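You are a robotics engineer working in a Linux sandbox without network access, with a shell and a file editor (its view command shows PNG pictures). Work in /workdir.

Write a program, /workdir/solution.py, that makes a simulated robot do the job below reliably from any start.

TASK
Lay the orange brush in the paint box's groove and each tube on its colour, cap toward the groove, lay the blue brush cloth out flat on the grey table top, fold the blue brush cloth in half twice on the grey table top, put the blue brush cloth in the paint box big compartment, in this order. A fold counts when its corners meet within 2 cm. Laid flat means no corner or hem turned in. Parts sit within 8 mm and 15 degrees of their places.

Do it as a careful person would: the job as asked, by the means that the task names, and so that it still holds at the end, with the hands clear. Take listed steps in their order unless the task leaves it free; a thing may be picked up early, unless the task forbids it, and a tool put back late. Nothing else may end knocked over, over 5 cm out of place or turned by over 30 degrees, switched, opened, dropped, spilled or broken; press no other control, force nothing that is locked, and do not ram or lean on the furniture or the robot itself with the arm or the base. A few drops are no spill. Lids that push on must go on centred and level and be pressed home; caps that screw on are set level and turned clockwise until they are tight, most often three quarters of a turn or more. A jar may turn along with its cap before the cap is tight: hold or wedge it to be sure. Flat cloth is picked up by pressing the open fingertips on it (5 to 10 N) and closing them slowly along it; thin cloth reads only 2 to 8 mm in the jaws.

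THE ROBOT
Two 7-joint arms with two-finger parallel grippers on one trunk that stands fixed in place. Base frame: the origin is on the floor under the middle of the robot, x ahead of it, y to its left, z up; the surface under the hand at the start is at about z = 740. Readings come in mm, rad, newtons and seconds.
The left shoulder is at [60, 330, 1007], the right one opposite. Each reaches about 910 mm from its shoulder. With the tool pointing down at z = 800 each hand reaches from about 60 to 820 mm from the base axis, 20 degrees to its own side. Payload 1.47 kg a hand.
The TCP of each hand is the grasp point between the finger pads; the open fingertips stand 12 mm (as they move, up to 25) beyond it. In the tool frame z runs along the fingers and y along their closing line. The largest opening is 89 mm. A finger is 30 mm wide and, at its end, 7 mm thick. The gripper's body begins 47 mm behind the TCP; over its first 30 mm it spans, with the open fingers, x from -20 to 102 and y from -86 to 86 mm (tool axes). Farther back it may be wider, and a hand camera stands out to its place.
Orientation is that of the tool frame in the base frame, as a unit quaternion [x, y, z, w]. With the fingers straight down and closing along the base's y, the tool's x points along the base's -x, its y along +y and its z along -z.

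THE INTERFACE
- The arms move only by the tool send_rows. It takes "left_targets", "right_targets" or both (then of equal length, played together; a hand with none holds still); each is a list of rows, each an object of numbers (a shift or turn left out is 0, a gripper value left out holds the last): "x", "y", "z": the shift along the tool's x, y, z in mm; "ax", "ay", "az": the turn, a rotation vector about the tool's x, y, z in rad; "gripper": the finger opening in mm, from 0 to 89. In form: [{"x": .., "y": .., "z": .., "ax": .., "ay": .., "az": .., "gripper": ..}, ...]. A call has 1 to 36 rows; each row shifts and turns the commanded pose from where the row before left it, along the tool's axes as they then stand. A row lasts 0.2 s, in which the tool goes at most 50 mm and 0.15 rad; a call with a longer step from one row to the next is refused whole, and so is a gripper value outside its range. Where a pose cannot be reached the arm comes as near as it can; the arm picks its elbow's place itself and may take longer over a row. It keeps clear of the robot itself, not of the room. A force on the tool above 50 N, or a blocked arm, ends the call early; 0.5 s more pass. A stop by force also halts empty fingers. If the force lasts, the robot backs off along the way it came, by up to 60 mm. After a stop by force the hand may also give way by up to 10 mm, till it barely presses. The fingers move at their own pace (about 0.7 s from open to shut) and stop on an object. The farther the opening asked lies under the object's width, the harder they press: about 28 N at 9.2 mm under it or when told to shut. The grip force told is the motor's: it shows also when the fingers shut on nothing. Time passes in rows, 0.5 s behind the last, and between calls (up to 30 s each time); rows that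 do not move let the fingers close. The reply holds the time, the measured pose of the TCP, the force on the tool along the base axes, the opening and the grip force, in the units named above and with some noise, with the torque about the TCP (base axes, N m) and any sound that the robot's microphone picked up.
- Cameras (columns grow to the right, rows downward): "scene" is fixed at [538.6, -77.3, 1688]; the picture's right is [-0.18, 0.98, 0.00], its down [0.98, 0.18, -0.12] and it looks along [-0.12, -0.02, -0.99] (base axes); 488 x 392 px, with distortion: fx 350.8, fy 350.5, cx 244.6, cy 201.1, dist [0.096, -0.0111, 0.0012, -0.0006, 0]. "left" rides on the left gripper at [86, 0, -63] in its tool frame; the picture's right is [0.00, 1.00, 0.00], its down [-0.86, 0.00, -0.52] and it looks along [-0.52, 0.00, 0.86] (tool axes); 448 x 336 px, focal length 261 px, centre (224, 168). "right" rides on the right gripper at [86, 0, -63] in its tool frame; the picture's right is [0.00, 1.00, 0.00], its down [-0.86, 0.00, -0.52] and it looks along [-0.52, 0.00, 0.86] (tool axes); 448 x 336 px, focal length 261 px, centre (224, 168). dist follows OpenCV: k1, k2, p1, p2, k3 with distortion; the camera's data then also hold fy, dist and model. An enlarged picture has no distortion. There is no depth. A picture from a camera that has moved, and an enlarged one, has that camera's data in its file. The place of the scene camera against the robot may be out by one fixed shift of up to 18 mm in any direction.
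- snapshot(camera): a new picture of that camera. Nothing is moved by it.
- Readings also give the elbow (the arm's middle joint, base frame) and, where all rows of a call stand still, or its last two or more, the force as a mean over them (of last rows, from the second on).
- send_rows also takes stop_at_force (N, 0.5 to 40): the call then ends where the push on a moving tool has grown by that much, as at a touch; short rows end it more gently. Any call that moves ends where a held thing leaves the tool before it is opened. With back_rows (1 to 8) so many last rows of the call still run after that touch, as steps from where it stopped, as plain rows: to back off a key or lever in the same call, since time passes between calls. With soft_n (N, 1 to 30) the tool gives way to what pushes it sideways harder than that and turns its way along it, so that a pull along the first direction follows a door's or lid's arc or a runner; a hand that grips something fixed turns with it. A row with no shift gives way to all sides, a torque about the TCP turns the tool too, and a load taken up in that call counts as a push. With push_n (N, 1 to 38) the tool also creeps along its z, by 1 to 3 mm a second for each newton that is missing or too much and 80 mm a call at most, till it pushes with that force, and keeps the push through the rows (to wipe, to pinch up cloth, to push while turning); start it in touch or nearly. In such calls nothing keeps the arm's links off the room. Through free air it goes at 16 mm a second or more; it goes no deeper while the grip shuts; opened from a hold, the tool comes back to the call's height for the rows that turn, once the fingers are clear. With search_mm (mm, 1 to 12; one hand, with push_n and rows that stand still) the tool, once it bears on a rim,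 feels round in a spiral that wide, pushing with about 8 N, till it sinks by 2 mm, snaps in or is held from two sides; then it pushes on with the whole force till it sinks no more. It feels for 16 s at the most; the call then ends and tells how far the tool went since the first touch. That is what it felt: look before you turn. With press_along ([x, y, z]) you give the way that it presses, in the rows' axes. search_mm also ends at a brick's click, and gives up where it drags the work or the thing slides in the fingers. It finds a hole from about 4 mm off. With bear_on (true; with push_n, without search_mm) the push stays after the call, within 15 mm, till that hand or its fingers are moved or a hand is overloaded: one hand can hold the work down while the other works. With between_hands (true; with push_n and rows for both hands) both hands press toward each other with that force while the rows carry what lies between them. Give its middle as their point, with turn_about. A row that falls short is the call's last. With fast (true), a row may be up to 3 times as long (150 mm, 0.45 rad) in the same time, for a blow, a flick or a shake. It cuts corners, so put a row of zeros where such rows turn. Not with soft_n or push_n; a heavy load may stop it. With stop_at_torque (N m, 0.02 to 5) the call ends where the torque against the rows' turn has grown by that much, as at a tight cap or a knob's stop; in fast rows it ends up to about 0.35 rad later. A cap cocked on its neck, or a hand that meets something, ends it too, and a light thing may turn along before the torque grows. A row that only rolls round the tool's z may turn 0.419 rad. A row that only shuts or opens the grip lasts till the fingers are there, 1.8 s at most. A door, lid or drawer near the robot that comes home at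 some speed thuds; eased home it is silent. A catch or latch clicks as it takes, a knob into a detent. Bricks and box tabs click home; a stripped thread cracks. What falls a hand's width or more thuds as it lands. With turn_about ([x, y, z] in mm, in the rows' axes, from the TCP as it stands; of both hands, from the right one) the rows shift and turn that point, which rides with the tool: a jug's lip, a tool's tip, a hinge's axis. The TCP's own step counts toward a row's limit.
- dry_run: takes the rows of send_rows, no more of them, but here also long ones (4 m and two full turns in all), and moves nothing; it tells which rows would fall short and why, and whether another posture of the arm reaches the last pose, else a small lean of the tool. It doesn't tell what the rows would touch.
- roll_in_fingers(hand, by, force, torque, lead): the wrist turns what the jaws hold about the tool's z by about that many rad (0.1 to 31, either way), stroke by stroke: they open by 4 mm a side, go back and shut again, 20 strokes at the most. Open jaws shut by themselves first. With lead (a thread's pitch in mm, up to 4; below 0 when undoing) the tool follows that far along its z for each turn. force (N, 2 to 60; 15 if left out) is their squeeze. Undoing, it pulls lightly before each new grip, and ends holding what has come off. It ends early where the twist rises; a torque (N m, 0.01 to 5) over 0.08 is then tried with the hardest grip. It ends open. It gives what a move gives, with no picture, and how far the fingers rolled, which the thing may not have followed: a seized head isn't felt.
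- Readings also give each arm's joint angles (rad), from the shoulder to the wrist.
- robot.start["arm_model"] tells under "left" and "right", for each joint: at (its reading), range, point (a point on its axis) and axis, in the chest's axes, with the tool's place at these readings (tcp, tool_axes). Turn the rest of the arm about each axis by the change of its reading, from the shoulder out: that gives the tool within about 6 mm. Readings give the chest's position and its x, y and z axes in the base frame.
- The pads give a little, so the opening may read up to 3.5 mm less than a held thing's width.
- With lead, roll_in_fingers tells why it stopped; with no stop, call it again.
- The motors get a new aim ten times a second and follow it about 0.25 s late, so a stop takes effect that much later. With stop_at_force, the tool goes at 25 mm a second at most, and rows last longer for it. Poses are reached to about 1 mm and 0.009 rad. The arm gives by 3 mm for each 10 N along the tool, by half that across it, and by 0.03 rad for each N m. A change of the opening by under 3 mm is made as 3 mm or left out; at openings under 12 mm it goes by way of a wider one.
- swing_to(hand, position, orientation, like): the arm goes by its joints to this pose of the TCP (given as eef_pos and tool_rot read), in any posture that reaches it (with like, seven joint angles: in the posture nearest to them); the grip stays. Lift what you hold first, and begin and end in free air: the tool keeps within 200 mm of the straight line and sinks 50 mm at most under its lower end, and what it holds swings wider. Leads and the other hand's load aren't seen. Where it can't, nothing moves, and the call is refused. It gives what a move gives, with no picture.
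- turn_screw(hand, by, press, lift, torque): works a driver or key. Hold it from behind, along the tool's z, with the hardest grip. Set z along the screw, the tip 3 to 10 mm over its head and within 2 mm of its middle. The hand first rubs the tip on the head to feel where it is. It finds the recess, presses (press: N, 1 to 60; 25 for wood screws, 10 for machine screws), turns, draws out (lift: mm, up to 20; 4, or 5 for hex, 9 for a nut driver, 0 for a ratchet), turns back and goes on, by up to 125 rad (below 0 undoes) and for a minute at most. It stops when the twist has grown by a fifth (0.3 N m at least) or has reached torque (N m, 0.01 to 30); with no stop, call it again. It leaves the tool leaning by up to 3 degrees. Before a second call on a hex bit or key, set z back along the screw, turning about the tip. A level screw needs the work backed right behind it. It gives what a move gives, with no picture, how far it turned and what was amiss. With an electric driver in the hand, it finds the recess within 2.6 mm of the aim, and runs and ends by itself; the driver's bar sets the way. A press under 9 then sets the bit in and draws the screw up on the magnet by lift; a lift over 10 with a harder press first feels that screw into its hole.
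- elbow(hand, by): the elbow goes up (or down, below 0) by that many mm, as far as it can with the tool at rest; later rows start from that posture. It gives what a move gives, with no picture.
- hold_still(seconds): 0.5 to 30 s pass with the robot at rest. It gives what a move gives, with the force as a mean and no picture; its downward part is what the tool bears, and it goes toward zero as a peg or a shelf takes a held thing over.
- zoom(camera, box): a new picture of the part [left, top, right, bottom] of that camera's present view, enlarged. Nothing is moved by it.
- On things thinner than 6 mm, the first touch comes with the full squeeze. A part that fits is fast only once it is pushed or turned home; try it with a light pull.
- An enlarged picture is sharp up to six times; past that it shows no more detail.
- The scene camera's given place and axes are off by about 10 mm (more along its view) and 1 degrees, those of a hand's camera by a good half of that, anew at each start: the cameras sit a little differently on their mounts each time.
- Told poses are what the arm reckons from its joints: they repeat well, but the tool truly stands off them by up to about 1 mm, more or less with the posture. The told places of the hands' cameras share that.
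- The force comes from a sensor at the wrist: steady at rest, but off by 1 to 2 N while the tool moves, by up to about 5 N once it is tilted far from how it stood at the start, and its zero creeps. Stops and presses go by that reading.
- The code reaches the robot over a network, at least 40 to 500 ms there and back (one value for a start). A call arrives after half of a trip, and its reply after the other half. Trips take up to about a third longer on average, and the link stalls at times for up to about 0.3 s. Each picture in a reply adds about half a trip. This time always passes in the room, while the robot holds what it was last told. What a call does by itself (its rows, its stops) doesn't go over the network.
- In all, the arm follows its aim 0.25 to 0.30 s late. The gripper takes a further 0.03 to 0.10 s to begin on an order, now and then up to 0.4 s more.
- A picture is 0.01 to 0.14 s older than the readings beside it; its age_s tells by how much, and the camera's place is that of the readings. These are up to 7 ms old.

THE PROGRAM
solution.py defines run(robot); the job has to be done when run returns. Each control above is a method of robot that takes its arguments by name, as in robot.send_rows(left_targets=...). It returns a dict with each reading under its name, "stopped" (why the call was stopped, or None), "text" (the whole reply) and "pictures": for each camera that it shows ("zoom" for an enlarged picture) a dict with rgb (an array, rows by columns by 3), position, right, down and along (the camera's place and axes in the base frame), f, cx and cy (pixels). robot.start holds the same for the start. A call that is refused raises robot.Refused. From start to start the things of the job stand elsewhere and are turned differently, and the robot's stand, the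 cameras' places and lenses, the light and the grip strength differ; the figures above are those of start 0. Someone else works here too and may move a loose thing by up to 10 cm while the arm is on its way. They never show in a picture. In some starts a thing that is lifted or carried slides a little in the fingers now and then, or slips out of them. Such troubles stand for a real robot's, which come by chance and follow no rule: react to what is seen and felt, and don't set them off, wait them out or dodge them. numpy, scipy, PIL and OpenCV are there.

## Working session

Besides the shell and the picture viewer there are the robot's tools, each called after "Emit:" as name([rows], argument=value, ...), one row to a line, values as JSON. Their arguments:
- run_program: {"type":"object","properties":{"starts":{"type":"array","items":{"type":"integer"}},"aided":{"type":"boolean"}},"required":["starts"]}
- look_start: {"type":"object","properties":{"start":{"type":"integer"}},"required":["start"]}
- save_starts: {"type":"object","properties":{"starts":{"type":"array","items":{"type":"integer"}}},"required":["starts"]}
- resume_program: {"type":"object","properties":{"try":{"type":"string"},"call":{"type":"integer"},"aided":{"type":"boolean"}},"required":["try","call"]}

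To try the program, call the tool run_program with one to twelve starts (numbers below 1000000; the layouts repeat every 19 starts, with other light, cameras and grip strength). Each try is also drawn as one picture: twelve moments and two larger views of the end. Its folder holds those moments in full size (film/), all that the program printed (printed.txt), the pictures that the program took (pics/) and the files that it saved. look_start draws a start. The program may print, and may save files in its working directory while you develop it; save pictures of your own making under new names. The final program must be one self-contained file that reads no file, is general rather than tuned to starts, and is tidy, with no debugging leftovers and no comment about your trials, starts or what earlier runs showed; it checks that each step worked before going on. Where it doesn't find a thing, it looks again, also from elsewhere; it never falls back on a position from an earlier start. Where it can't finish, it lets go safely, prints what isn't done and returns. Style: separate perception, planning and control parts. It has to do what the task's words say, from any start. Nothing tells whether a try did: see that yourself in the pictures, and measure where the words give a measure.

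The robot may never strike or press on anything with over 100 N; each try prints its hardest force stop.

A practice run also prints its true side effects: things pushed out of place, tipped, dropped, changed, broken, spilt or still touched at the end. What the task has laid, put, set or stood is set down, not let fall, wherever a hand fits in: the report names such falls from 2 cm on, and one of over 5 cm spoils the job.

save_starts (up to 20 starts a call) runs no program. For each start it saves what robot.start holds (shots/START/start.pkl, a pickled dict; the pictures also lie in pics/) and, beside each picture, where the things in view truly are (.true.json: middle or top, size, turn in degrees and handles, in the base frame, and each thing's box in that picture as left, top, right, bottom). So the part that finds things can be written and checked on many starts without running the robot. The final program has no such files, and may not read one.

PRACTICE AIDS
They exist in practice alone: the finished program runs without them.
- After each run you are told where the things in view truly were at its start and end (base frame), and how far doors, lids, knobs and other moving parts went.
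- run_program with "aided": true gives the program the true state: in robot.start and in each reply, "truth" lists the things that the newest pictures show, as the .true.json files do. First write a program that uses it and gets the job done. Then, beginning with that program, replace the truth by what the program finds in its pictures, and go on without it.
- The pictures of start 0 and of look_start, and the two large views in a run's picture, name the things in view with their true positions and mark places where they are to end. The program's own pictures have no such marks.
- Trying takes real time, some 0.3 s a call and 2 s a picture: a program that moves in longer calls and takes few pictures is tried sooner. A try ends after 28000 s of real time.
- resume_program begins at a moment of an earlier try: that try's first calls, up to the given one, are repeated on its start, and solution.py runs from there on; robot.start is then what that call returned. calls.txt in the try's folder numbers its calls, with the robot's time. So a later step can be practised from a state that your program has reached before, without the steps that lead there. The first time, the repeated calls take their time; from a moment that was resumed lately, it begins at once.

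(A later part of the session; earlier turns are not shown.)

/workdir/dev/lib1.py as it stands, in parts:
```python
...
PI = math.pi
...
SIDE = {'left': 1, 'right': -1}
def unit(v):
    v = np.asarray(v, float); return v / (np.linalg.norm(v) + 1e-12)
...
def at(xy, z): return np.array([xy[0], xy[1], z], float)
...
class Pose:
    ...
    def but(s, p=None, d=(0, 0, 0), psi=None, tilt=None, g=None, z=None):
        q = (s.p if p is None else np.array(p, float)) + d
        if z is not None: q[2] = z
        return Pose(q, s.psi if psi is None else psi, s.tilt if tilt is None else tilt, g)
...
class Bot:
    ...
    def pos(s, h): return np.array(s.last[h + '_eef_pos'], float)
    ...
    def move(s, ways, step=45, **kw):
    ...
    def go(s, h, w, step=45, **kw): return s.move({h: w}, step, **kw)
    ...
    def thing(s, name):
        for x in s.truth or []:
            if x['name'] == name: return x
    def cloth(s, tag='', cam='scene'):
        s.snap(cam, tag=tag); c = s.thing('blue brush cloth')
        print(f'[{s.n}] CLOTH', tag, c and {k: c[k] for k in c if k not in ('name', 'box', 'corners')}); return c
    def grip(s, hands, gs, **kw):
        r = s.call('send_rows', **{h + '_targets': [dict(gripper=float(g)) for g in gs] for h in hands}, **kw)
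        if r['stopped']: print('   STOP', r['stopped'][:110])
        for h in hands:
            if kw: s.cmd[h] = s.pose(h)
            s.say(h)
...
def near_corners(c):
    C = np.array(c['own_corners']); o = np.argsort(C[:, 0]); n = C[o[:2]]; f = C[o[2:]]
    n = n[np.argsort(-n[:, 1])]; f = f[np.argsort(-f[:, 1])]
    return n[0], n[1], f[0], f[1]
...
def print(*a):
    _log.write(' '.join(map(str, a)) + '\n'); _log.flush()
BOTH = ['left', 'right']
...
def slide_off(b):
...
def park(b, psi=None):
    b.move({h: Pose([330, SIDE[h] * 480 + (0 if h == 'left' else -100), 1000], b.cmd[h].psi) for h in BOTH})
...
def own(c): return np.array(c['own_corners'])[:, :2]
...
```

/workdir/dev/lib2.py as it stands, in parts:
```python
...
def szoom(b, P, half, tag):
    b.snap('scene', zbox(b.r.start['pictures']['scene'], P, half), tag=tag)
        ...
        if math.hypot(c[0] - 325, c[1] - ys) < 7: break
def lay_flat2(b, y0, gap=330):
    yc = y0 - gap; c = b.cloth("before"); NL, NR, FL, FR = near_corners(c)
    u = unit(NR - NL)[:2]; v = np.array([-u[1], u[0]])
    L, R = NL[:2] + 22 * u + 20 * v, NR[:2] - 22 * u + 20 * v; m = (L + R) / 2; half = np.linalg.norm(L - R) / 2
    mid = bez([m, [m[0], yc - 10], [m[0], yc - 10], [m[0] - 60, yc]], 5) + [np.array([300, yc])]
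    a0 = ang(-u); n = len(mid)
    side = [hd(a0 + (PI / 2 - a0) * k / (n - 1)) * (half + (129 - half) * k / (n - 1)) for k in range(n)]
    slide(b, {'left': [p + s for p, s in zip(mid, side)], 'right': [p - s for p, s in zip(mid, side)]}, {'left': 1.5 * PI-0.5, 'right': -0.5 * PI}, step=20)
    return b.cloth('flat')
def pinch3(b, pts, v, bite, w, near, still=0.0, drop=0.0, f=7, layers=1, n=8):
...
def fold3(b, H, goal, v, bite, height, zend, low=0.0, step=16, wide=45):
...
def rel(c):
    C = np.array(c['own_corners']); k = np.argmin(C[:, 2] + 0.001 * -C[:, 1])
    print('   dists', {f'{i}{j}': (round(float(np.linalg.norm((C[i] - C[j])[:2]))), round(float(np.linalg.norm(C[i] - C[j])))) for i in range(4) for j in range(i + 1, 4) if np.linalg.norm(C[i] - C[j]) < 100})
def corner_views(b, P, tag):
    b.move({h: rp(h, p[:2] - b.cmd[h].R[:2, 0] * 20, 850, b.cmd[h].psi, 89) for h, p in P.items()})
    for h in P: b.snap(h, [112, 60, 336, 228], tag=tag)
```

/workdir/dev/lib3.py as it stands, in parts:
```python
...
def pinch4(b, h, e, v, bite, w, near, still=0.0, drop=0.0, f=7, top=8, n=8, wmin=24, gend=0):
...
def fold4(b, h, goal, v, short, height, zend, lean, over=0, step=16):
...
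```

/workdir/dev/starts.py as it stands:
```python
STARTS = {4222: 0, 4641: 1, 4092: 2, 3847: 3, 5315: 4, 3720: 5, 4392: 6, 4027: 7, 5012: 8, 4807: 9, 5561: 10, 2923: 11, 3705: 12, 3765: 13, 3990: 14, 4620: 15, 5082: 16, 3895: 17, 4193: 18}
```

View /workdir/v/a.png

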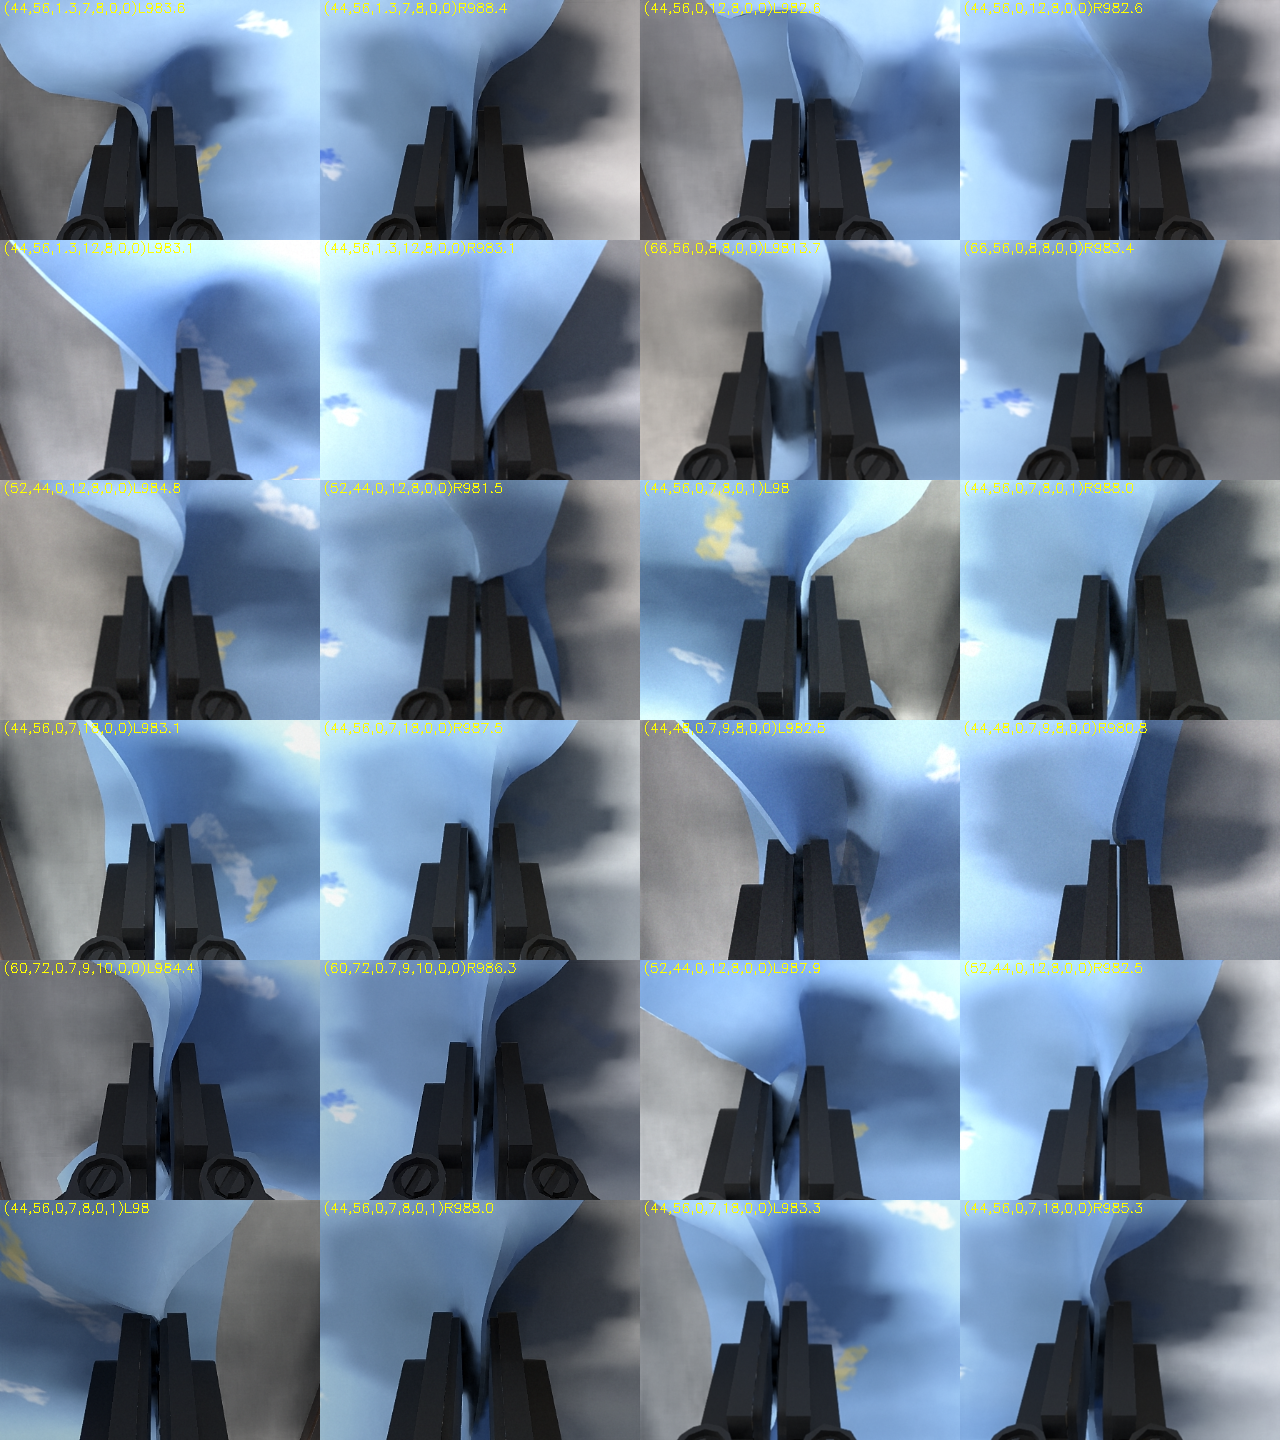

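```bash
cd /workdir; sed -i 's/def lay_flat2(b, y0, gap=330):/def lay_flat2(b, y0, gap=330, xn=300):/; s/\[np.array(\[300, yc\])\]$/[np.array([xn, yc])]/' dev/lib2.py; sed -n 57,66p dev/lib2.py | cut -c1-150
cat > dev/e14.py <<'E'
#      off, H, still, lean, bite, f, drop | carry bite, w, still, drop, f
VAR = {0: (98, 90, 0, 0, 44, 7, 0, 35, 50, 0, 0, 7), 1: (98, 90, 0, 0, 44, 7, 0, 45, 60, 0, 0, 7), 2: (98, 110, 0, 0.6, 44, 7, 0, 55, 70, 0, 1.5, 7), 3: (98, 100, 0, 0.3, 44, 7, 0, 35, 50, 1, 1.5, 7),
       4: (98, 90, 0, 0, 44, 5, 0, 45, 60, 1, 1.5, 5), 6: (98, 100, 0, 0.3, 44, 5, 0, 35, 50, 0, 2.5, 5), 7: (98, 110, 0, 0.6, 44, 5, 1.5, 45, 60, 0, 2.5, 5), 9: (98, 90, 0, 0, 44, 5, 1.5, 55, 70, 1, 2.5, 5),
       10: (98, 90, 0, 0, 44, 3.5, 0, 45, 60, 0, 0, 3.5), 11: (98, 100, 0, 0.3, 44, 3.5, 2, 45, 60, 0, 3, 3.5), 12: (98, 100, 1, 0.3, 44, 7, 0, 45, 60, 1, 0, 7), 18: (98, 100, 0, 0.3, 50, 6, 0.7, 45, 60, -1, 2, 6)}
def run(robot):
    b = Bot(robot); st = STARTS[int(b.pos('left')[0] * 10)]
    off, H, still, lean, bite, f, drop, cb, cw, cs, cd, cf = VAR[st]; print('NOTE', VAR[st])
    y0 = b.thing('paint box big compartment')['top'][1]
    slide_off(b); c = lay_flat2(b, y0, 330, 280 if y0 < 100 else 300)
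    C = own(c); iNL, iNR, iFL, iFR = [int(np.argmin(np.linalg.norm(C - p[:2], axis=1))) for p in near_corners(c)]
    u = unit(C[iFR] - C[iFL]); v = -unit(C[iFL] + C[iFR] - C[iNL] - C[iNR])
    def goal(c):
        C = own(c); u2 = unit(C[iNR] - C[iNL]); half = np.linalg.norm((b.pos('left') - b.pos('right'))[:2]) / 2; m = (C[iNL] + C[iNR]) / 2
        return {'left': m - u2 * half, 'right': m + u2 * half}
    pinch3(b, {'left': C[iFL] + 18 * u, 'right': C[iFR] - 18 * u}, v, 40, 49, {'left': 1.5 * PI, 'right': -0.5 * PI}, 0)
    fold3(b, BOTH, goal, v, 37, 110, 771, 1.0)
    c = b.cloth('fold1'); rel(c); iL, iR = [iNL, iFL], [iNR, iFR]; C = own(c)
    L, R = C[iL].mean(0), C[iR].mean(0); u = unit(R - L); v = -np.array([-u[1], u[0]])
    b.move({'left': Pose([330, 480, 1000], b.cmd['left'].psi, g=89), 'right': b.cmd['right'].but(z=900)})
    if not pinch4(b, 'right', L - v * off, u, bite, bite + 12, -PI, still, drop, f, top=4): return
    fold4(b, 'right', lambda c: own(c)[iR].mean(0) - v * off, u, bite - 2, H, 774, lean)
    park(b); szoom(b, [400, y0 - 400, 741], 150, 'fold2'); c = b.cloth('fold2'); rel(c); h = 'left' if y0 > 155 else 'right'; psi = PI * SIDE[h]
    C = own(c); e = C[iR].mean(0) - u * 153 - v * 90
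    pinch4(b, h, e, u, cb, cw, psi, cs, cd, cf, top=5); S = b.cmd[h].p[:2].copy(); c = b.cloth('pinched', h)
    E = np.array([512, y0 + 76 - 12])
    b.go(h, [Pose([(E[0] + S[0]) / 2, S[1] + 70, 790], psi - 0.3), Pose([E[0] + 10, y0 - 165, 812], psi - 0.2)], 14); b.cloth('lifted', 'scene')
    b.go(h, [Pose([E[0] + 10, E[1] - 50, 812], psi)], 14); b.cloth('dragged', h)
    b.go(h, Pose(at(E, 790), psi), 14); b.grip([h], [10, 20, 30, 40]); b.go(h, b.cmd[h].but(z=870), 20)
    c = b.cloth('in', h); rel(c); corner_views(b, {h: own(c).mean(0)}, 'c3')
    park(b); szoom(b, [512, y0, 741], 150, 'in'); b.cloth('in')
E
cat dev/lib1.py dev/lib2.py dev/lib3.py dev/starts.py dev/e14.py > solution.py
```

```text
def lay_flat2(b, y0, gap=330, xn=300):
    yc = y0 - gap; c = b.cloth("before"); NL, NR, FL, FR = near_corners(c)
    u = unit(NR - NL)[:2]; v = np.array([-u[1], u[0]])
    L, R = NL[:2] + 22 * u + 20 * v, NR[:2] - 22 * u + 20 * v; m = (L + R) / 2; half = np.linalg.norm(L - R) / 2
    mid = bez([m, [m[0], yc - 10], [m[0], yc - 10], [m[0] - 60, yc]], 5) + [np.array([xn, yc])]
    a0 = ang(-u); n = len(mid)
    side = [hd(a0 + (PI / 2 - a0) * k / (n - 1)) * (half + (129 - half) * k / (n - 1)) for k in range(n)]
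    slide(b, {'left': [p + s for p, s in zip(mid, side)], 'right': [p - s for p, s in zip(mid, side)]}, {'left': 1.5 * PI-0.5, 'right': -0.5 * PI}, st
    return b.cloth('flat')
def pinch3(b, pts, v, bite, w, near, still=0.0, drop=0.0, f=7, layers=1, n=8):
```

Emit:
run_program(starts=[0,1,2,3,4,6,7,9,10,11,12,18], aided=true)

```text
start 0: the program ran to its end; ended at 142 s after 67 calls; force stops 0; side effects: none; picture: runs/017_start0/film.png
truly, at the start (base frame, mm): white small tube middle [548.0, 146.0, 754.0], turned -90.0 degrees; yellow small tube middle [444.0, 14.0, 754.0], turned 90.0 degrees; red small tube middle [548.0, 15.0, 754.0], turned 90.0 degrees; green small tube middle [444.0, 146.0, 754.0], turned -90.0 degrees; blue small tube middle [496.0, 14.0, 754.0], turned 90.0 degrees; black small tube middle [496.0, 146.0, 754.0], turned -90.0 degrees; blue brush cloth middle [714.0, 22.0, 747.0], its own corners [[559.0, 201.0, 751.0], [513.0, -79.0, 741.0], [867.0, -151.0, 741.0], [907.0, 149.0, 741.0]], 100% lying open; grey table top top [573.0, -370.0, 740.0], turned 90.0 degrees; paint box big compartment top [512.0, 80.0, 746.0], turned -90.0 degrees; canvas key middle [441.0, 319.0, 759.0], turned -180.0 degrees; canvas key middle [389.0, 319.0, 759.0], turned -180.0 degrees; paint box middle [438.0, 80.0, 753.0], turned -90.0 degrees; canvas key middle [493.0, 319.0, 759.0], turned -180.0 degrees; canvas key middle [337.0, 319.0, 759.0], turned -180.0 degrees; key rest middle [415.0, 355.0, 748.0], turned -90.0 degrees; canvas key middle [441.0, 399.0, 759.0], turned -180.0 degrees
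truly, at the end (base frame, mm): white small tube middle [543.0, 177.0, 754.0], turned -88.0 degrees; yellow small tube middle [445.0, 30.0, 754.0], turned 92.0 degrees; red small tube middle [549.0, 33.0, 754.0], turned 92.0 degrees; green small tube middle [441.0, 161.0, 754.0], turned -88.0 degrees; blue small tube middle [497.0, 31.0, 754.0], turned 92.0 degrees; black small tube middle [492.0, 165.0, 754.0], turned -88.0 degrees; orange brush middle [588.0, 101.0, 752.0], turned -89.0 degrees; blue brush cloth middle [513.0, 76.0, 769.0], its own corners [[427.0, -2.0, 753.0], [435.0, 8.0, 756.0], [433.0, 9.0, 758.0], [436.0, -3.0, 754.0]], 26% lying open; grey table top top [573.0, -370.0, 740.0], turned 90.0 degrees; paint box big compartment top [511.0, 100.0, 746.0], turned -88.0 degrees; canvas key middle [337.0, 399.0, 759.0], turned -180.0 degrees; canvas key middle [389.0, 399.0, 759.0], turned -180.0 degrees; canvas key middle [441.0, 399.0, 759.0], turned -180.0 degrees; canvas key middle [337.0, 319.0, 759.0], turned -180.0 degrees; canvas key middle [389.0, 319.0, 759.0], turned -180.0 degrees; key rest middle [415.0, 355.0, 748.0], turned -90.0 degrees

start 1: the program ran to its end; ended at 141 s after 67 calls; force stops 0; side effects: none; picture: runs/017_start1/film.png
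truly, at the start (base frame, mm): white small tube middle [548.0, 246.0, 754.0], turned -90.0 degrees; yellow small tube middle [444.0, 114.0, 754.0], turned 90.0 degrees; red small tube middle [548.0, 114.0, 754.0], turned 90.0 degrees; green small tube middle [444.0, 246.0, 754.0], turned -90.0 degrees; blue small tube middle [496.0, 114.0, 754.0], turned 90.0 degrees; black small tube middle [496.0, 246.0, 754.0], turned -90.0 degrees; orange brush middle [589.0, 180.0, 752.0], turned -90.0 degrees; blue brush cloth middle [754.0, 210.0, 745.0], its own corners [[567.0, 351.0, 741.0], [580.0, 63.0, 752.0], [932.0, 63.0, 741.0], [928.0, 365.0, 741.0]], 100% lying open; grey table top top [572.0, -270.0, 740.0], turned 90.0 degrees; paint box big compartment top [512.0, 180.0, 746.0], turned -90.0 degrees; canvas key middle [441.0, 419.0, 759.0], turned -180.0 degrees; canvas key middle [493.0, 419.0, 759.0], turned -180.0 degrees; canvas key middle [389.0, 419.0, 759.0], turned -180.0 degrees; key rest middle [415.0, 455.0, 748.0], turned -90.0 degrees; canvas key middle [337.0, 419.0, 759.0], turned -180.0 degrees; canvas key middle [441.0, 499.0, 759.0], turned 180.0 degrees
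truly, at the end (base frame, mm): white small tube middle [548.0, 256.0, 754.0], turned -90.0 degrees; yellow small tube middle [444.0, 114.0, 754.0], turned 90.0 degrees; red small tube middle [548.0, 114.0, 754.0], turned 90.0 degrees; green small tube middle [444.0, 246.0, 754.0], turned -90.0 degrees; blue small tube middle [496.0, 114.0, 754.0], turned 90.0 degrees; black small tube middle [496.0, 249.0, 754.0], turned -90.0 degrees; orange brush middle [589.0, 180.0, 752.0], turned -90.0 degrees; blue brush cloth middle [513.0, 176.0, 770.0], its own corners [[428.0, 98.0, 760.0], [432.0, 108.0, 760.0], [433.0, 108.0, 762.0], [440.0, 94.0, 757.0]], 26% lying open; grey table top top [572.0, -270.0, 740.0], turned 90.0 degrees; paint box big compartment top [512.0, 180.0, 746.0], turned -90.0 degrees; canvas key middle [337.0, 499.0, 759.0], turned 180.0 degrees; canvas key middle [337.0, 419.0, 759.0], turned -180.0 degrees; canvas key middle [389.0, 499.0, 759.0], turned 180.0 degrees; canvas key middle [389.0, 419.0, 759.0], turned -180.0 degrees; folded t-shirt middle [385.0, -693.0, 771.0], turned -89.0 degrees; canvas key middle [441.0, 499.0, 759.0], turned 180.0 degrees

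start 2: the program ran to its end; ended at 139 s after 67 calls; force stops 0; side effects: none; picture: runs/017_start2/film.png
truly, at the start (base frame, mm): white small tube middle [548.0, 246.0, 754.0], turned -90.0 degrees; yellow small tube middle [444.0, 114.0, 754.0], turned 90.0 degrees; red small tube middle [548.0, 114.0, 754.0], turned 90.0 degrees; green small tube middle [444.0, 246.0, 754.0], turned -90.0 degrees; blue small tube middle [496.0, 114.0, 754.0], turned 90.0 degrees; black small tube middle [496.0, 246.0, 754.0], turned -90.0 degrees; orange brush middle [589.0, 180.0, 752.0], turned -90.0 degrees; blue brush cloth middle [725.0, 129.0, 746.0], its own corners [[531.0, 264.0, 764.0], [553.0, -23.0, 741.0], [915.0, -2.0, 741.0], [882.0, 299.0, 741.0]], 100% lying open; grey table top top [573.0, -270.0, 740.0], turned 90.0 degrees; paint box big compartment top [512.0, 180.0, 746.0], turned -90.0 degrees; canvas key middle [389.0, 419.0, 759.0], turned -180.0 degrees; canvas key middle [441.0, 419.0, 759.0], turned -180.0 degrees; canvas key middle [337.0, 419.0, 759.0], turned -180.0 degrees; canvas key middle [493.0, 419.0, 759.0], turned -180.0 degrees; key rest middle [415.0, 455.0, 748.0], turned -90.0 degrees; canvas key middle [389.0, 499.0, 759.0], turned 180.0 degrees
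truly, at the end (base frame, mm): white small tube middle [547.0, 264.0, 754.0], turned -89.0 degrees; yellow small tube middle [444.0, 129.0, 754.0], turned 91.0 degrees; red small tube middle [548.0, 130.0, 754.0], turned 91.0 degrees; green small tube middle [442.0, 260.0, 754.0], turned -89.0 degrees; blue small tube middle [496.0, 130.0, 754.0], turned 91.0 degrees; black small tube middle [493.0, 273.0, 754.0], turned -90.0 degrees; orange brush middle [588.0, 198.0, 752.0], turned -89.0 degrees; blue brush cloth middle [512.0, 182.0, 769.0], its own corners [[424.0, 120.0, 762.0], [433.0, 108.0, 756.0], [434.0, 108.0, 758.0], [436.0, 101.0, 757.0]], 26% lying open; grey table top top [573.0, -270.0, 740.0], turned 90.0 degrees; paint box big compartment top [511.0, 197.0, 746.0], turned -89.0 degrees; canvas key middle [337.0, 499.0, 759.0], turned 180.0 degrees; canvas key middle [337.0, 419.0, 759.0], turned -180.0 degrees; canvas key middle [389.0, 499.0, 759.0], turned 180.0 degrees; canvas key middle [389.0, 419.0, 759.0], turned -180.0 degrees; folded t-shirt middle [385.0, -693.0, 771.0], turned -89.0 degrees; canvas key middle [441.0, 499.0, 759.0], turned 180.0 degrees

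start 3: the program ran to its end; ended at 132 s after 67 calls; force stops 0; side effects: none; picture: runs/017_start3/film.png
truly, at the start (base frame, mm): white small tube middle [548.0, 296.0, 754.0], turned -90.0 degrees; yellow small tube middle [444.0, 164.0, 754.0], turned 90.0 degrees; red small tube middle [548.0, 164.0, 754.0], turned 90.0 degrees; green small tube middle [444.0, 296.0, 754.0], turned -90.0 degrees; blue small tube middle [496.0, 164.0, 754.0], turned 90.0 degrees; black small tube middle [496.0, 296.0, 754.0], turned -90.0 degrees; orange brush middle [589.0, 230.0, 752.0], turned -90.0 degrees; blue brush cloth middle [763.0, 214.0, 745.0], its own corners [[576.0, 348.0, 747.0], [597.0, 60.0, 741.0], [928.0, 82.0, 741.0], [923.0, 381.0, 741.0]], 99% lying open; grey table top top [573.0, -220.0, 740.0], turned 90.0 degrees; paint box big compartment top [512.0, 230.0, 746.0], turned -90.0 degrees; paint box middle [438.0, 230.0, 753.0], turned -90.0 degrees; canvas key middle [389.0, 469.0, 759.0], turned -180.0 degrees; canvas key middle [337.0, 469.0, 759.0], turned -180.0 degrees; canvas key middle [441.0, 469.0, 759.0], turned -180.0 degrees; canvas key middle [493.0, 469.0, 759.0], turned -180.0 degrees; key rest middle [415.0, 505.0, 748.0], turned -90.0 degrees
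truly, at the end (base frame, mm): white small tube middle [548.0, 299.0, 754.0], turned -90.0 degrees; yellow small tube middle [444.0, 164.0, 754.0], turned 90.0 degrees; red small tube middle [548.0, 164.0, 754.0], turned 90.0 degrees; green small tube middle [444.0, 296.0, 754.0], turned -90.0 degrees; blue small tube middle [496.0, 164.0, 754.0], turned 90.0 degrees; black small tube middle [493.0, 304.0, 754.0], turned -92.0 degrees; orange brush middle [589.0, 230.0, 752.0], turned -90.0 degrees; blue brush cloth middle [515.0, 227.0, 770.0], its own corners [[427.0, 151.0, 761.0], [435.0, 158.0, 760.0], [436.0, 158.0, 762.0], [435.0, 150.0, 761.0]], 26% lying open; grey table top top [573.0, -220.0, 740.0], turned 90.0 degrees; paint box big compartment top [512.0, 230.0, 746.0], turned -90.0 degrees; canvas key middle [337.0, 469.0, 759.0], turned -180.0 degrees; folded t-shirt middle [385.0, -643.0, 771.0], turned -89.0 degrees; canvas key middle [389.0, 469.0, 759.0], turned -180.0 degrees; canvas key middle [337.0, 549.0, 759.0], turned 180.0 degrees; canvas key middle [389.0, 549.0, 759.0], turned 180.0 degrees; folded t-shirt middle [393.0, -638.0, 750.0], turned -91.0 degrees

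start 4: the program ran to its end; ended at 127 s after 67 calls; force stops 0; side effects: none; picture: runs/017_start4/film.png
truly, at the start (base frame, mm): white small tube middle [548.0, 246.0, 754.0], turned -90.0 degrees; yellow small tube middle [444.0, 114.0, 754.0], turned 90.0 degrees; red small tube middle [548.0, 115.0, 754.0], turned 90.0 degrees; green small tube middle [444.0, 246.0, 754.0], turned -90.0 degrees; blue small tube middle [496.0, 114.0, 754.0], turned 90.0 degrees; black small tube middle [496.0, 246.0, 754.0], turned -90.0 degrees; blue brush cloth middle [736.0, 174.0, 746.0], its own corners [[571.0, 346.0, 761.0], [543.0, 53.0, 766.0], [896.0, 6.0, 741.0], [926.0, 307.0, 741.0]], 100% lying open; grey table top top [573.0, -270.0, 740.0], turned 90.0 degrees; paint box big compartment top [512.0, 180.0, 746.0], turned -90.0 degrees; canvas key middle [493.0, 419.0, 759.0], turned -180.0 degrees; canvas key middle [441.0, 419.0, 759.0], turned -180.0 degrees; paint box middle [438.0, 180.0, 753.0], turned -90.0 degrees; canvas key middle [493.0, 499.0, 759.0], turned -180.0 degrees; key rest middle [415.0, 455.0, 748.0], turned -90.0 degrees; canvas key middle [441.0, 499.0, 759.0], turned -180.0 degrees; canvas key middle [337.0, 419.0, 759.0], turned -180.0 degrees
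truly, at the end (base frame, mm): white small tube middle [550.0, 260.0, 754.0], turned -88.0 degrees; yellow small tube middle [444.0, 117.0, 754.0], turned 91.0 degrees; red small tube middle [549.0, 153.0, 754.0], turned 89.0 degrees; green small tube middle [444.0, 249.0, 754.0], turned -90.0 degrees; blue small tube middle [496.0, 117.0, 754.0], turned 90.0 degrees; black small tube middle [488.0, 258.0, 754.0], turned -92.0 degrees; orange brush middle [589.0, 185.0, 752.0], turned -90.0 degrees; blue brush cloth middle [517.0, 176.0, 768.0], its own corners [[446.0, 97.0, 767.0], [456.0, 104.0, 760.0], [456.0, 107.0, 762.0], [460.0, 96.0, 756.0]], 23% lying open; grey table top top [573.0, -270.0, 740.0], turned 90.0 degrees; paint box big compartment top [512.0, 184.0, 746.0], turned -90.0 degrees; canvas key middle [337.0, 499.0, 759.0], turned -180.0 degrees; canvas key middle [337.0, 419.0, 759.0], turned -180.0 degrees; canvas key middle [389.0, 419.0, 759.0], turned -180.0 degrees; folded t-shirt middle [385.0, -693.0, 771.0], turned -89.0 degrees; key rest middle [415.0, 455.0, 748.0], turned -90.0 degrees; canvas key middle [441.0, 419.0, 759.0], turned -180.0 degrees

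start 6: the program ran to its end; ended at 123 s after 67 calls; force stops 0; side effects: none; picture: runs/017_start6/film.png
truly, at the start (base frame, mm): white small tube middle [548.0, 246.0, 754.0], turned -90.0 degrees; yellow small tube middle [444.0, 114.0, 754.0], turned 90.0 degrees; red small tube middle [548.0, 115.0, 754.0], turned 90.0 degrees; green small tube middle [444.0, 246.0, 754.0], turned -90.0 degrees; blue small tube middle [496.0, 114.0, 754.0], turned 90.0 degrees; black small tube middle [496.0, 246.0, 754.0], turned -90.0 degrees; blue brush cloth middle [738.0, 120.0, 745.0], its own corners [[575.0, 291.0, 748.0], [542.0, 3.0, 741.0], [900.0, -44.0, 741.0], [925.0, 257.0, 741.0]], 100% lying open; grey table top top [573.0, -270.0, 740.0], turned 90.0 degrees; paint box big compartment top [512.0, 180.0, 746.0], turned -90.0 degrees; canvas key middle [441.0, 419.0, 759.0], turned -180.0 degrees; canvas key middle [389.0, 419.0, 759.0], turned -180.0 degrees; canvas key middle [493.0, 419.0, 759.0], turned -180.0 degrees; canvas key middle [337.0, 419.0, 759.0], turned -180.0 degrees; key rest middle [415.0, 455.0, 748.0], turned -90.0 degrees; canvas key middle [441.0, 499.0, 759.0], turned -180.0 degrees; canvas key middle [389.0, 499.0, 759.0], turned -180.0 degrees
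truly, at the end (base frame, mm): white small tube middle [548.0, 246.0, 754.0], turned -90.0 degrees; yellow small tube middle [444.0, 114.0, 754.0], turned 90.0 degrees; red small tube middle [548.0, 115.0, 754.0], turned 90.0 degrees; green small tube middle [444.0, 246.0, 754.0], turned -90.0 degrees; blue small tube middle [496.0, 114.0, 754.0], turned 90.0 degrees; black small tube middle [496.0, 249.0, 754.0], turned -90.0 degrees; orange brush middle [589.0, 184.0, 752.0], turned -93.0 degrees; blue brush cloth middle [518.0, 179.0, 770.0], its own corners [[415.0, 126.0, 767.0], [444.0, 109.0, 762.0], [442.0, 106.0, 763.0], [444.0, 97.0, 760.0]], 27% lying open; grey table top top [573.0, -270.0, 740.0], turned 90.0 degrees; paint box big compartment top [512.0, 180.0, 746.0], turned -90.0 degrees; canvas key middle [337.0, 499.0, 759.0], turned -180.0 degrees; canvas key middle [337.0, 419.0, 759.0], turned -180.0 degrees; canvas key middle [389.0, 499.0, 759.0], turned -180.0 degrees; canvas key middle [389.0, 419.0, 759.0], turned -180.0 degrees; folded t-shirt middle [385.0, -693.0, 771.0], turned -89.0 degrees; canvas key middle [441.0, 499.0, 759.0], turned -180.0 degrees

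start 7: the program ran to its end; ended at 120 s after 67 calls; force stops 0; side effects: none; picture: runs/017_start7/film.png
truly, at the start (base frame, mm): white small tube middle [548.0, 246.0, 754.0], turned -90.0 degrees; yellow small tube middle [444.0, 114.0, 754.0], turned 90.0 degrees; red small tube middle [548.0, 114.0, 754.0], turned 90.0 degrees; green small tube middle [444.0, 246.0, 754.0], turned -90.0 degrees; blue small tube middle [496.0, 114.0, 754.0], turned 90.0 degrees; black small tube middle [496.0, 246.0, 754.0], turned -90.0 degrees; orange brush middle [589.0, 180.0, 752.0], turned -90.0 degrees; blue brush cloth middle [762.0, 202.0, 745.0], its own corners [[553.0, 308.0, 766.0], [617.0, 20.0, 754.0], [949.0, 104.0, 762.0], [902.0, 383.0, 741.0]], 98% lying open; grey table top top [572.0, -270.0, 740.0], turned 90.0 degrees; paint box big compartment top [512.0, 180.0, 746.0], turned -90.0 degrees; paint box middle [438.0, 180.0, 753.0], turned -90.0 degrees; canvas key middle [389.0, 419.0, 759.0], turned -180.0 degrees; canvas key middle [441.0, 419.0, 759.0], turned -180.0 degrees; canvas key middle [337.0, 419.0, 759.0], turned -180.0 degrees; canvas key middle [493.0, 419.0, 759.0], turned -180.0 degrees; key rest middle [415.0, 455.0, 748.0], turned -90.0 degrees
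truly, at the end (base frame, mm): white small tube middle [548.0, 270.0, 754.0], turned -89.0 degrees; yellow small tube middle [444.0, 124.0, 754.0], turned 91.0 degrees; red small tube middle [548.0, 126.0, 754.0], turned 91.0 degrees; green small tube middle [442.0, 256.0, 754.0], turned -89.0 degrees; blue small tube middle [496.0, 125.0, 754.0], turned 90.0 degrees; black small tube middle [494.0, 269.0, 754.0], turned -89.0 degrees; orange brush middle [588.0, 193.0, 752.0], turned -90.0 degrees; blue brush cloth middle [517.0, 179.0, 769.0], its own corners [[425.0, 121.0, 764.0], [436.0, 101.0, 757.0], [438.0, 103.0, 759.0], [448.0, 98.0, 758.0]], 27% lying open; grey table top top [572.0, -270.0, 740.0], turned 90.0 degrees; paint box big compartment top [511.0, 193.0, 746.0], turned -89.0 degrees; canvas key middle [337.0, 499.0, 759.0], turned 180.0 degrees; canvas key middle [337.0, 419.0, 759.0], turned -180.0 degrees; canvas key middle [389.0, 499.0, 759.0], turned 180.0 degrees; canvas key middle [389.0, 419.0, 759.0], turned -180.0 degrees; folded t-shirt middle [385.0, -693.0, 771.0], turned -89.0 degrees; canvas key middle [441.0, 499.0, 759.0], turned 180.0 degrees

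start 9: the program ran to its end; ended at 142 s after 67 calls; force stops 0; side effects: none; picture: runs/017_start9/film.png
truly, at the start (base frame, mm): white small tube middle [548.0, 246.0, 754.0], turned -90.0 degrees; yellow small tube middle [444.0, 114.0, 754.0], turned 90.0 degrees; red small tube middle [548.0, 114.0, 754.0], turned 90.0 degrees; green small tube middle [444.0, 246.0, 754.0], turned -90.0 degrees; blue small tube middle [496.0, 114.0, 754.0], turned 90.0 degrees; black small tube middle [496.0, 246.0, 754.0], turned -90.0 degrees; blue brush cloth middle [726.0, 150.0, 746.0], its own corners [[528.0, 278.0, 756.0], [560.0, -7.0, 741.0], [920.0, 25.0, 741.0], [879.0, 324.0, 741.0]], 100% lying open; grey table top top [573.0, -270.0, 740.0], turned 90.0 degrees; paint box big compartment top [512.0, 180.0, 746.0], turned -90.0 degrees; canvas key middle [493.0, 419.0, 759.0], turned -180.0 degrees; canvas key middle [441.0, 419.0, 759.0], turned -180.0 degrees; paint box middle [438.0, 180.0, 753.0], turned -90.0 degrees; canvas key middle [389.0, 419.0, 759.0], turned -180.0 degrees; key rest middle [415.0, 455.0, 748.0], turned -90.0 degrees; canvas key middle [493.0, 499.0, 759.0], turned 180.0 degrees; canvas key middle [441.0, 499.0, 759.0], turned 180.0 degrees
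truly, at the end (base frame, mm): white small tube middle [548.0, 246.0, 754.0], turned -90.0 degrees; yellow small tube middle [444.0, 114.0, 754.0], turned 90.0 degrees; red small tube middle [548.0, 114.0, 754.0], turned 90.0 degrees; green small tube middle [444.0, 246.0, 754.0], turned -90.0 degrees; blue small tube middle [496.0, 114.0, 754.0], turned 90.0 degrees; black small tube middle [496.0, 246.0, 754.0], turned -90.0 degrees; orange brush middle [589.0, 180.0, 752.0], turned -90.0 degrees; blue brush cloth middle [515.0, 182.0, 770.0], its own corners [[419.0, 121.0, 771.0], [442.0, 104.0, 761.0], [442.0, 106.0, 763.0], [442.0, 97.0, 762.0]], 27% lying open; grey table top top [573.0, -270.0, 740.0], turned 90.0 degrees; paint box big compartment top [512.0, 180.0, 746.0], turned -90.0 degrees; canvas key middle [337.0, 499.0, 759.0], turned 180.0 degrees; canvas key middle [337.0, 419.0, 759.0], turned -180.0 degrees; canvas key middle [389.0, 499.0, 759.0], turned 180.0 degrees; canvas key middle [389.0, 419.0, 759.0], turned -180.0 degrees; folded t-shirt middle [385.0, -693.0, 771.0], turned -89.0 degrees; canvas key middle [441.0, 499.0, 759.0], turned 180.0 degrees

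start 10: the program ran to its end; ended at 131 s after 67 calls; force stops 0; side effects: none; picture: runs/017_start10/film.png
truly, at the start (base frame, mm): white small tube middle [548.0, 246.0, 754.0], turned -90.0 degrees; yellow small tube middle [444.0, 114.0, 754.0], turned 90.0 degrees; red small tube middle [548.0, 115.0, 754.0], turned 90.0 degrees; green small tube middle [444.0, 246.0, 754.0], turned -90.0 degrees; blue small tube middle [496.0, 114.0, 754.0], turned 90.0 degrees; black small tube middle [496.0, 246.0, 754.0], turned -90.0 degrees; orange brush middle [589.0, 181.0, 752.0], turned -90.0 degrees; blue brush cloth middle [764.0, 137.0, 744.0], its own corners [[617.0, 311.0, 760.0], [573.0, 25.0, 748.0], [930.0, -21.0, 741.0], [922.0, 274.0, 741.0]], 94% lying open; grey table top top [573.0, -270.0, 740.0], turned 90.0 degrees; paint box big compartment top [512.0, 180.0, 746.0], turned -90.0 degrees; canvas key middle [493.0, 419.0, 759.0], turned -180.0 degrees; canvas key middle [493.0, 499.0, 759.0], turned -180.0 degrees; canvas key middle [389.0, 419.0, 759.0], turned -180.0 degrees; key rest middle [415.0, 455.0, 748.0], turned -90.0 degrees; paint box middle [438.0, 180.0, 753.0], turned -90.0 degrees; canvas key middle [337.0, 419.0, 759.0], turned -180.0 degrees
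truly, at the end (base frame, mm): white small tube middle [549.0, 256.0, 754.0], turned -92.0 degrees; yellow small tube middle [444.0, 114.0, 754.0], turned 90.0 degrees; red small tube middle [548.0, 115.0, 754.0], turned 90.0 degrees; green small tube middle [444.0, 246.0, 754.0], turned -90.0 degrees; blue small tube middle [496.0, 114.0, 754.0], turned 90.0 degrees; black small tube middle [495.0, 245.0, 754.0], turned -90.0 degrees; orange brush middle [589.0, 181.0, 752.0], turned -90.0 degrees; blue brush cloth middle [519.0, 185.0, 770.0], its own corners [[443.0, 112.0, 770.0], [439.0, 104.0, 763.0], [440.0, 104.0, 767.0], [463.0, 98.0, 760.0]], 27% lying open; grey table top top [573.0, -270.0, 740.0], turned 90.0 degrees; paint box big compartment top [512.0, 180.0, 746.0], turned -90.0 degrees; canvas key middle [337.0, 499.0, 759.0], turned -180.0 degrees; canvas key middle [337.0, 419.0, 759.0], turned -180.0 degrees; canvas key middle [389.0, 419.0, 759.0], turned -180.0 degrees; folded t-shirt middle [385.0, -693.0, 771.0], turned -89.0 degrees; key rest middle [415.0, 455.0, 748.0], turned -90.0 degrees; canvas key middle [441.0, 419.0, 759.0], turned -180.0 degrees

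start 11: the program ran to its end; ended at 113 s after 67 calls; force stops 0; side effects: none; picture: runs/017_start11/film.png
truly, at the start (base frame, mm): white small tube middle [548.0, 246.0, 754.0], turned -90.0 degrees; yellow small tube middle [444.0, 114.0, 754.0], turned 90.0 degrees; red small tube middle [548.0, 115.0, 754.0], turned 90.0 degrees; green small tube middle [444.0, 246.0, 754.0], turned -90.0 degrees; blue small tube middle [496.0, 114.0, 754.0], turned 90.0 degrees; black small tube middle [496.0, 246.0, 754.0], turned -90.0 degrees; orange brush middle [589.0, 181.0, 752.0], turned -90.0 degrees; blue brush cloth middle [758.0, 189.0, 745.0], its own corners [[555.0, 305.0, 762.0], [613.0, 12.0, 763.0], [921.0, 68.0, 741.0], [907.0, 366.0, 741.0]], 96% lying open; grey table top top [573.0, -270.0, 740.0], turned 90.0 degrees; paint box big compartment top [512.0, 180.0, 746.0], turned -90.0 degrees; long stretcher bar middle [275.0, 760.0, 757.0], turned 90.0 degrees; canvas key middle [337.0, 499.0, 759.0], turned -180.0 degrees; canvas key middle [389.0, 499.0, 759.0], turned -180.0 degrees; canvas key middle [441.0, 499.0, 759.0], turned -180.0 degrees; canvas key middle [337.0, 419.0, 759.0], turned -180.0 degrees; key rest middle [415.0, 455.0, 748.0], turned -90.0 degrees
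truly, at the end (base frame, mm): white small tube middle [548.0, 246.0, 754.0], turned -90.0 degrees; yellow small tube middle [444.0, 114.0, 754.0], turned 90.0 degrees; red small tube middle [548.0, 115.0, 754.0], turned 90.0 degrees; green small tube middle [444.0, 246.0, 754.0], turned -90.0 degrees; blue small tube middle [496.0, 115.0, 754.0], turned 90.0 degrees; black small tube middle [495.0, 249.0, 754.0], turned -90.0 degrees; orange brush middle [590.0, 181.0, 752.0], turned -90.0 degrees; blue brush cloth middle [514.0, 183.0, 770.0], its own corners [[423.0, 124.0, 772.0], [433.0, 112.0, 762.0], [432.0, 113.0, 763.0], [434.0, 104.0, 761.0]], 27% lying open; grey table top top [573.0, -270.0, 740.0], turned 90.0 degrees; paint box big compartment top [512.0, 180.0, 746.0], turned -90.0 degrees; canvas key middle [337.0, 499.0, 759.0], turned -180.0 degrees; canvas key middle [337.0, 419.0, 759.0], turned -180.0 degrees; canvas key middle [389.0, 499.0, 759.0], turned -180.0 degrees; canvas key middle [389.0, 419.0, 759.0], turned -180.0 degrees; folded t-shirt middle [385.0, -693.0, 771.0], turned -89.0 degrees; canvas key middle [441.0, 499.0, 759.0], turned -180.0 degrees

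start 12: the program ran to its end; ended at 119 s after 67 calls; force stops 0; side effects: none; picture: runs/017_start12/film.png
truly, at the start (base frame, mm): white small tube middle [548.0, 246.0, 754.0], turned -90.0 degrees; yellow small tube middle [444.0, 114.0, 754.0], turned 90.0 degrees; red small tube middle [548.0, 115.0, 754.0], turned 90.0 degrees; green small tube middle [444.0, 246.0, 754.0], turned -90.0 degrees; blue small tube middle [496.0, 114.0, 754.0], turned 90.0 degrees; black small tube middle [496.0, 246.0, 754.0], turned -90.0 degrees; blue brush cloth middle [730.0, 127.0, 746.0], its own corners [[560.0, 292.0, 754.0], [538.0, 4.0, 741.0], [897.0, -32.0, 741.0], [912.0, 270.0, 741.0]], 100% lying open; grey table top top [573.0, -270.0, 740.0], turned 90.0 degrees; paint box big compartment top [512.0, 180.0, 746.0], turned -90.0 degrees; canvas key middle [389.0, 419.0, 759.0], turned -180.0 degrees; canvas key middle [337.0, 419.0, 759.0], turned -180.0 degrees; paint box middle [438.0, 180.0, 753.0], turned -90.0 degrees; canvas key middle [441.0, 419.0, 759.0], turned -180.0 degrees; canvas key middle [493.0, 419.0, 759.0], turned -180.0 degrees; key rest middle [415.0, 455.0, 748.0], turned -90.0 degrees; canvas key middle [389.0, 499.0, 759.0], turned -180.0 degrees
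truly, at the end (base frame, mm): white small tube middle [548.0, 256.0, 754.0], turned -91.0 degrees; yellow small tube middle [444.0, 114.0, 754.0], turned 90.0 degrees; red small tube middle [548.0, 115.0, 754.0], turned 90.0 degrees; green small tube middle [444.0, 246.0, 754.0], turned -90.0 degrees; blue small tube middle [496.0, 115.0, 754.0], turned 90.0 degrees; black small tube middle [496.0, 246.0, 754.0], turned -90.0 degrees; orange brush middle [592.0, 181.0, 752.0], turned -90.0 degrees; blue brush cloth middle [518.0, 177.0, 770.0], its own corners [[428.0, 112.0, 769.0], [440.0, 105.0, 760.0], [438.0, 106.0, 762.0], [444.0, 93.0, 757.0]], 27% lying open; grey table top top [573.0, -270.0, 740.0], turned 90.0 degrees; paint box big compartment top [512.0, 180.0, 746.0], turned -90.0 degrees; canvas key middle [337.0, 499.0, 759.0], turned -180.0 degrees; canvas key middle [337.0, 419.0, 759.0], turned -180.0 degrees; canvas key middle [389.0, 499.0, 759.0], turned -180.0 degrees; canvas key middle [389.0, 419.0, 759.0], turned -180.0 degrees; folded t-shirt middle [385.0, -693.0, 771.0], turned -89.0 degrees; canvas key middle [441.0, 499.0, 759.0], turned -180.0 degrees

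start 18: the program ran to its end; ended at 124 s after 67 calls; force stops 0; side effects: none; picture: runs/017_start18/film.png
truly, at the start (base frame, mm): white small tube middle [548.0, 196.0, 754.0], turned -90.0 degrees; yellow small tube middle [444.0, 64.0, 754.0], turned 90.0 degrees; red small tube middle [548.0, 65.0, 754.0], turned 90.0 degrees; green small tube middle [444.0, 196.0, 754.0], turned -90.0 degrees; blue small tube middle [496.0, 64.0, 754.0], turned 90.0 degrees; black small tube middle [496.0, 196.0, 754.0], turned -90.0 degrees; blue brush cloth middle [724.0, 151.0, 747.0], its own corners [[533.0, 292.0, 759.0], [552.0, 1.0, 768.0], [908.0, 12.0, 741.0], [888.0, 314.0, 741.0]], 100% lying open; grey table top top [573.0, -320.0, 740.0], turned 90.0 degrees; paint box big compartment top [512.0, 130.0, 746.0], turned -90.0 degrees; paint box middle [438.0, 130.0, 753.0], turned -90.0 degrees; canvas key middle [441.0, 369.0, 759.0], turned -180.0 degrees; canvas key middle [389.0, 369.0, 759.0], turned -180.0 degrees; canvas key middle [493.0, 369.0, 759.0], turned -180.0 degrees; canvas key middle [337.0, 369.0, 759.0], turned -180.0 degrees; key rest middle [415.0, 405.0, 748.0], turned -90.0 degrees; canvas key middle [441.0, 449.0, 759.0], turned -180.0 degrees
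truly, at the end (base frame, mm): white small tube middle [548.0, 196.0, 754.0], turned -90.0 degrees; yellow small tube middle [444.0, 64.0, 754.0], turned 90.0 degrees; red small tube middle [548.0, 65.0, 754.0], turned 90.0 degrees; green small tube middle [444.0, 196.0, 754.0], turned -90.0 degrees; blue small tube middle [496.0, 64.0, 754.0], turned 90.0 degrees; black small tube middle [495.0, 195.0, 754.0], turned -90.0 degrees; orange brush middle [589.0, 131.0, 752.0], turned -90.0 degrees; blue brush cloth middle [524.0, 124.0, 770.0], its own corners [[443.0, 55.0, 763.0], [460.0, 27.0, 753.0], [459.0, 29.0, 758.0], [480.0, 33.0, 757.0]], 29% lying open; grey table top top [573.0, -320.0, 740.0], turned 90.0 degrees; paint box big compartment top [512.0, 130.0, 746.0], turned -90.0 degrees; canvas key middle [337.0, 449.0, 759.0], turned -180.0 degrees; canvas key middle [389.0, 449.0, 759.0], turned -180.0 degrees; canvas key middle [337.0, 369.0, 759.0], turned -180.0 degrees; canvas key middle [441.0, 449.0, 759.0], turned -180.0 degrees; canvas key middle [389.0, 369.0, 759.0], turned -180.0 degrees; key rest middle [415.0, 405.0, 748.0], turned -90.0 degrees
```

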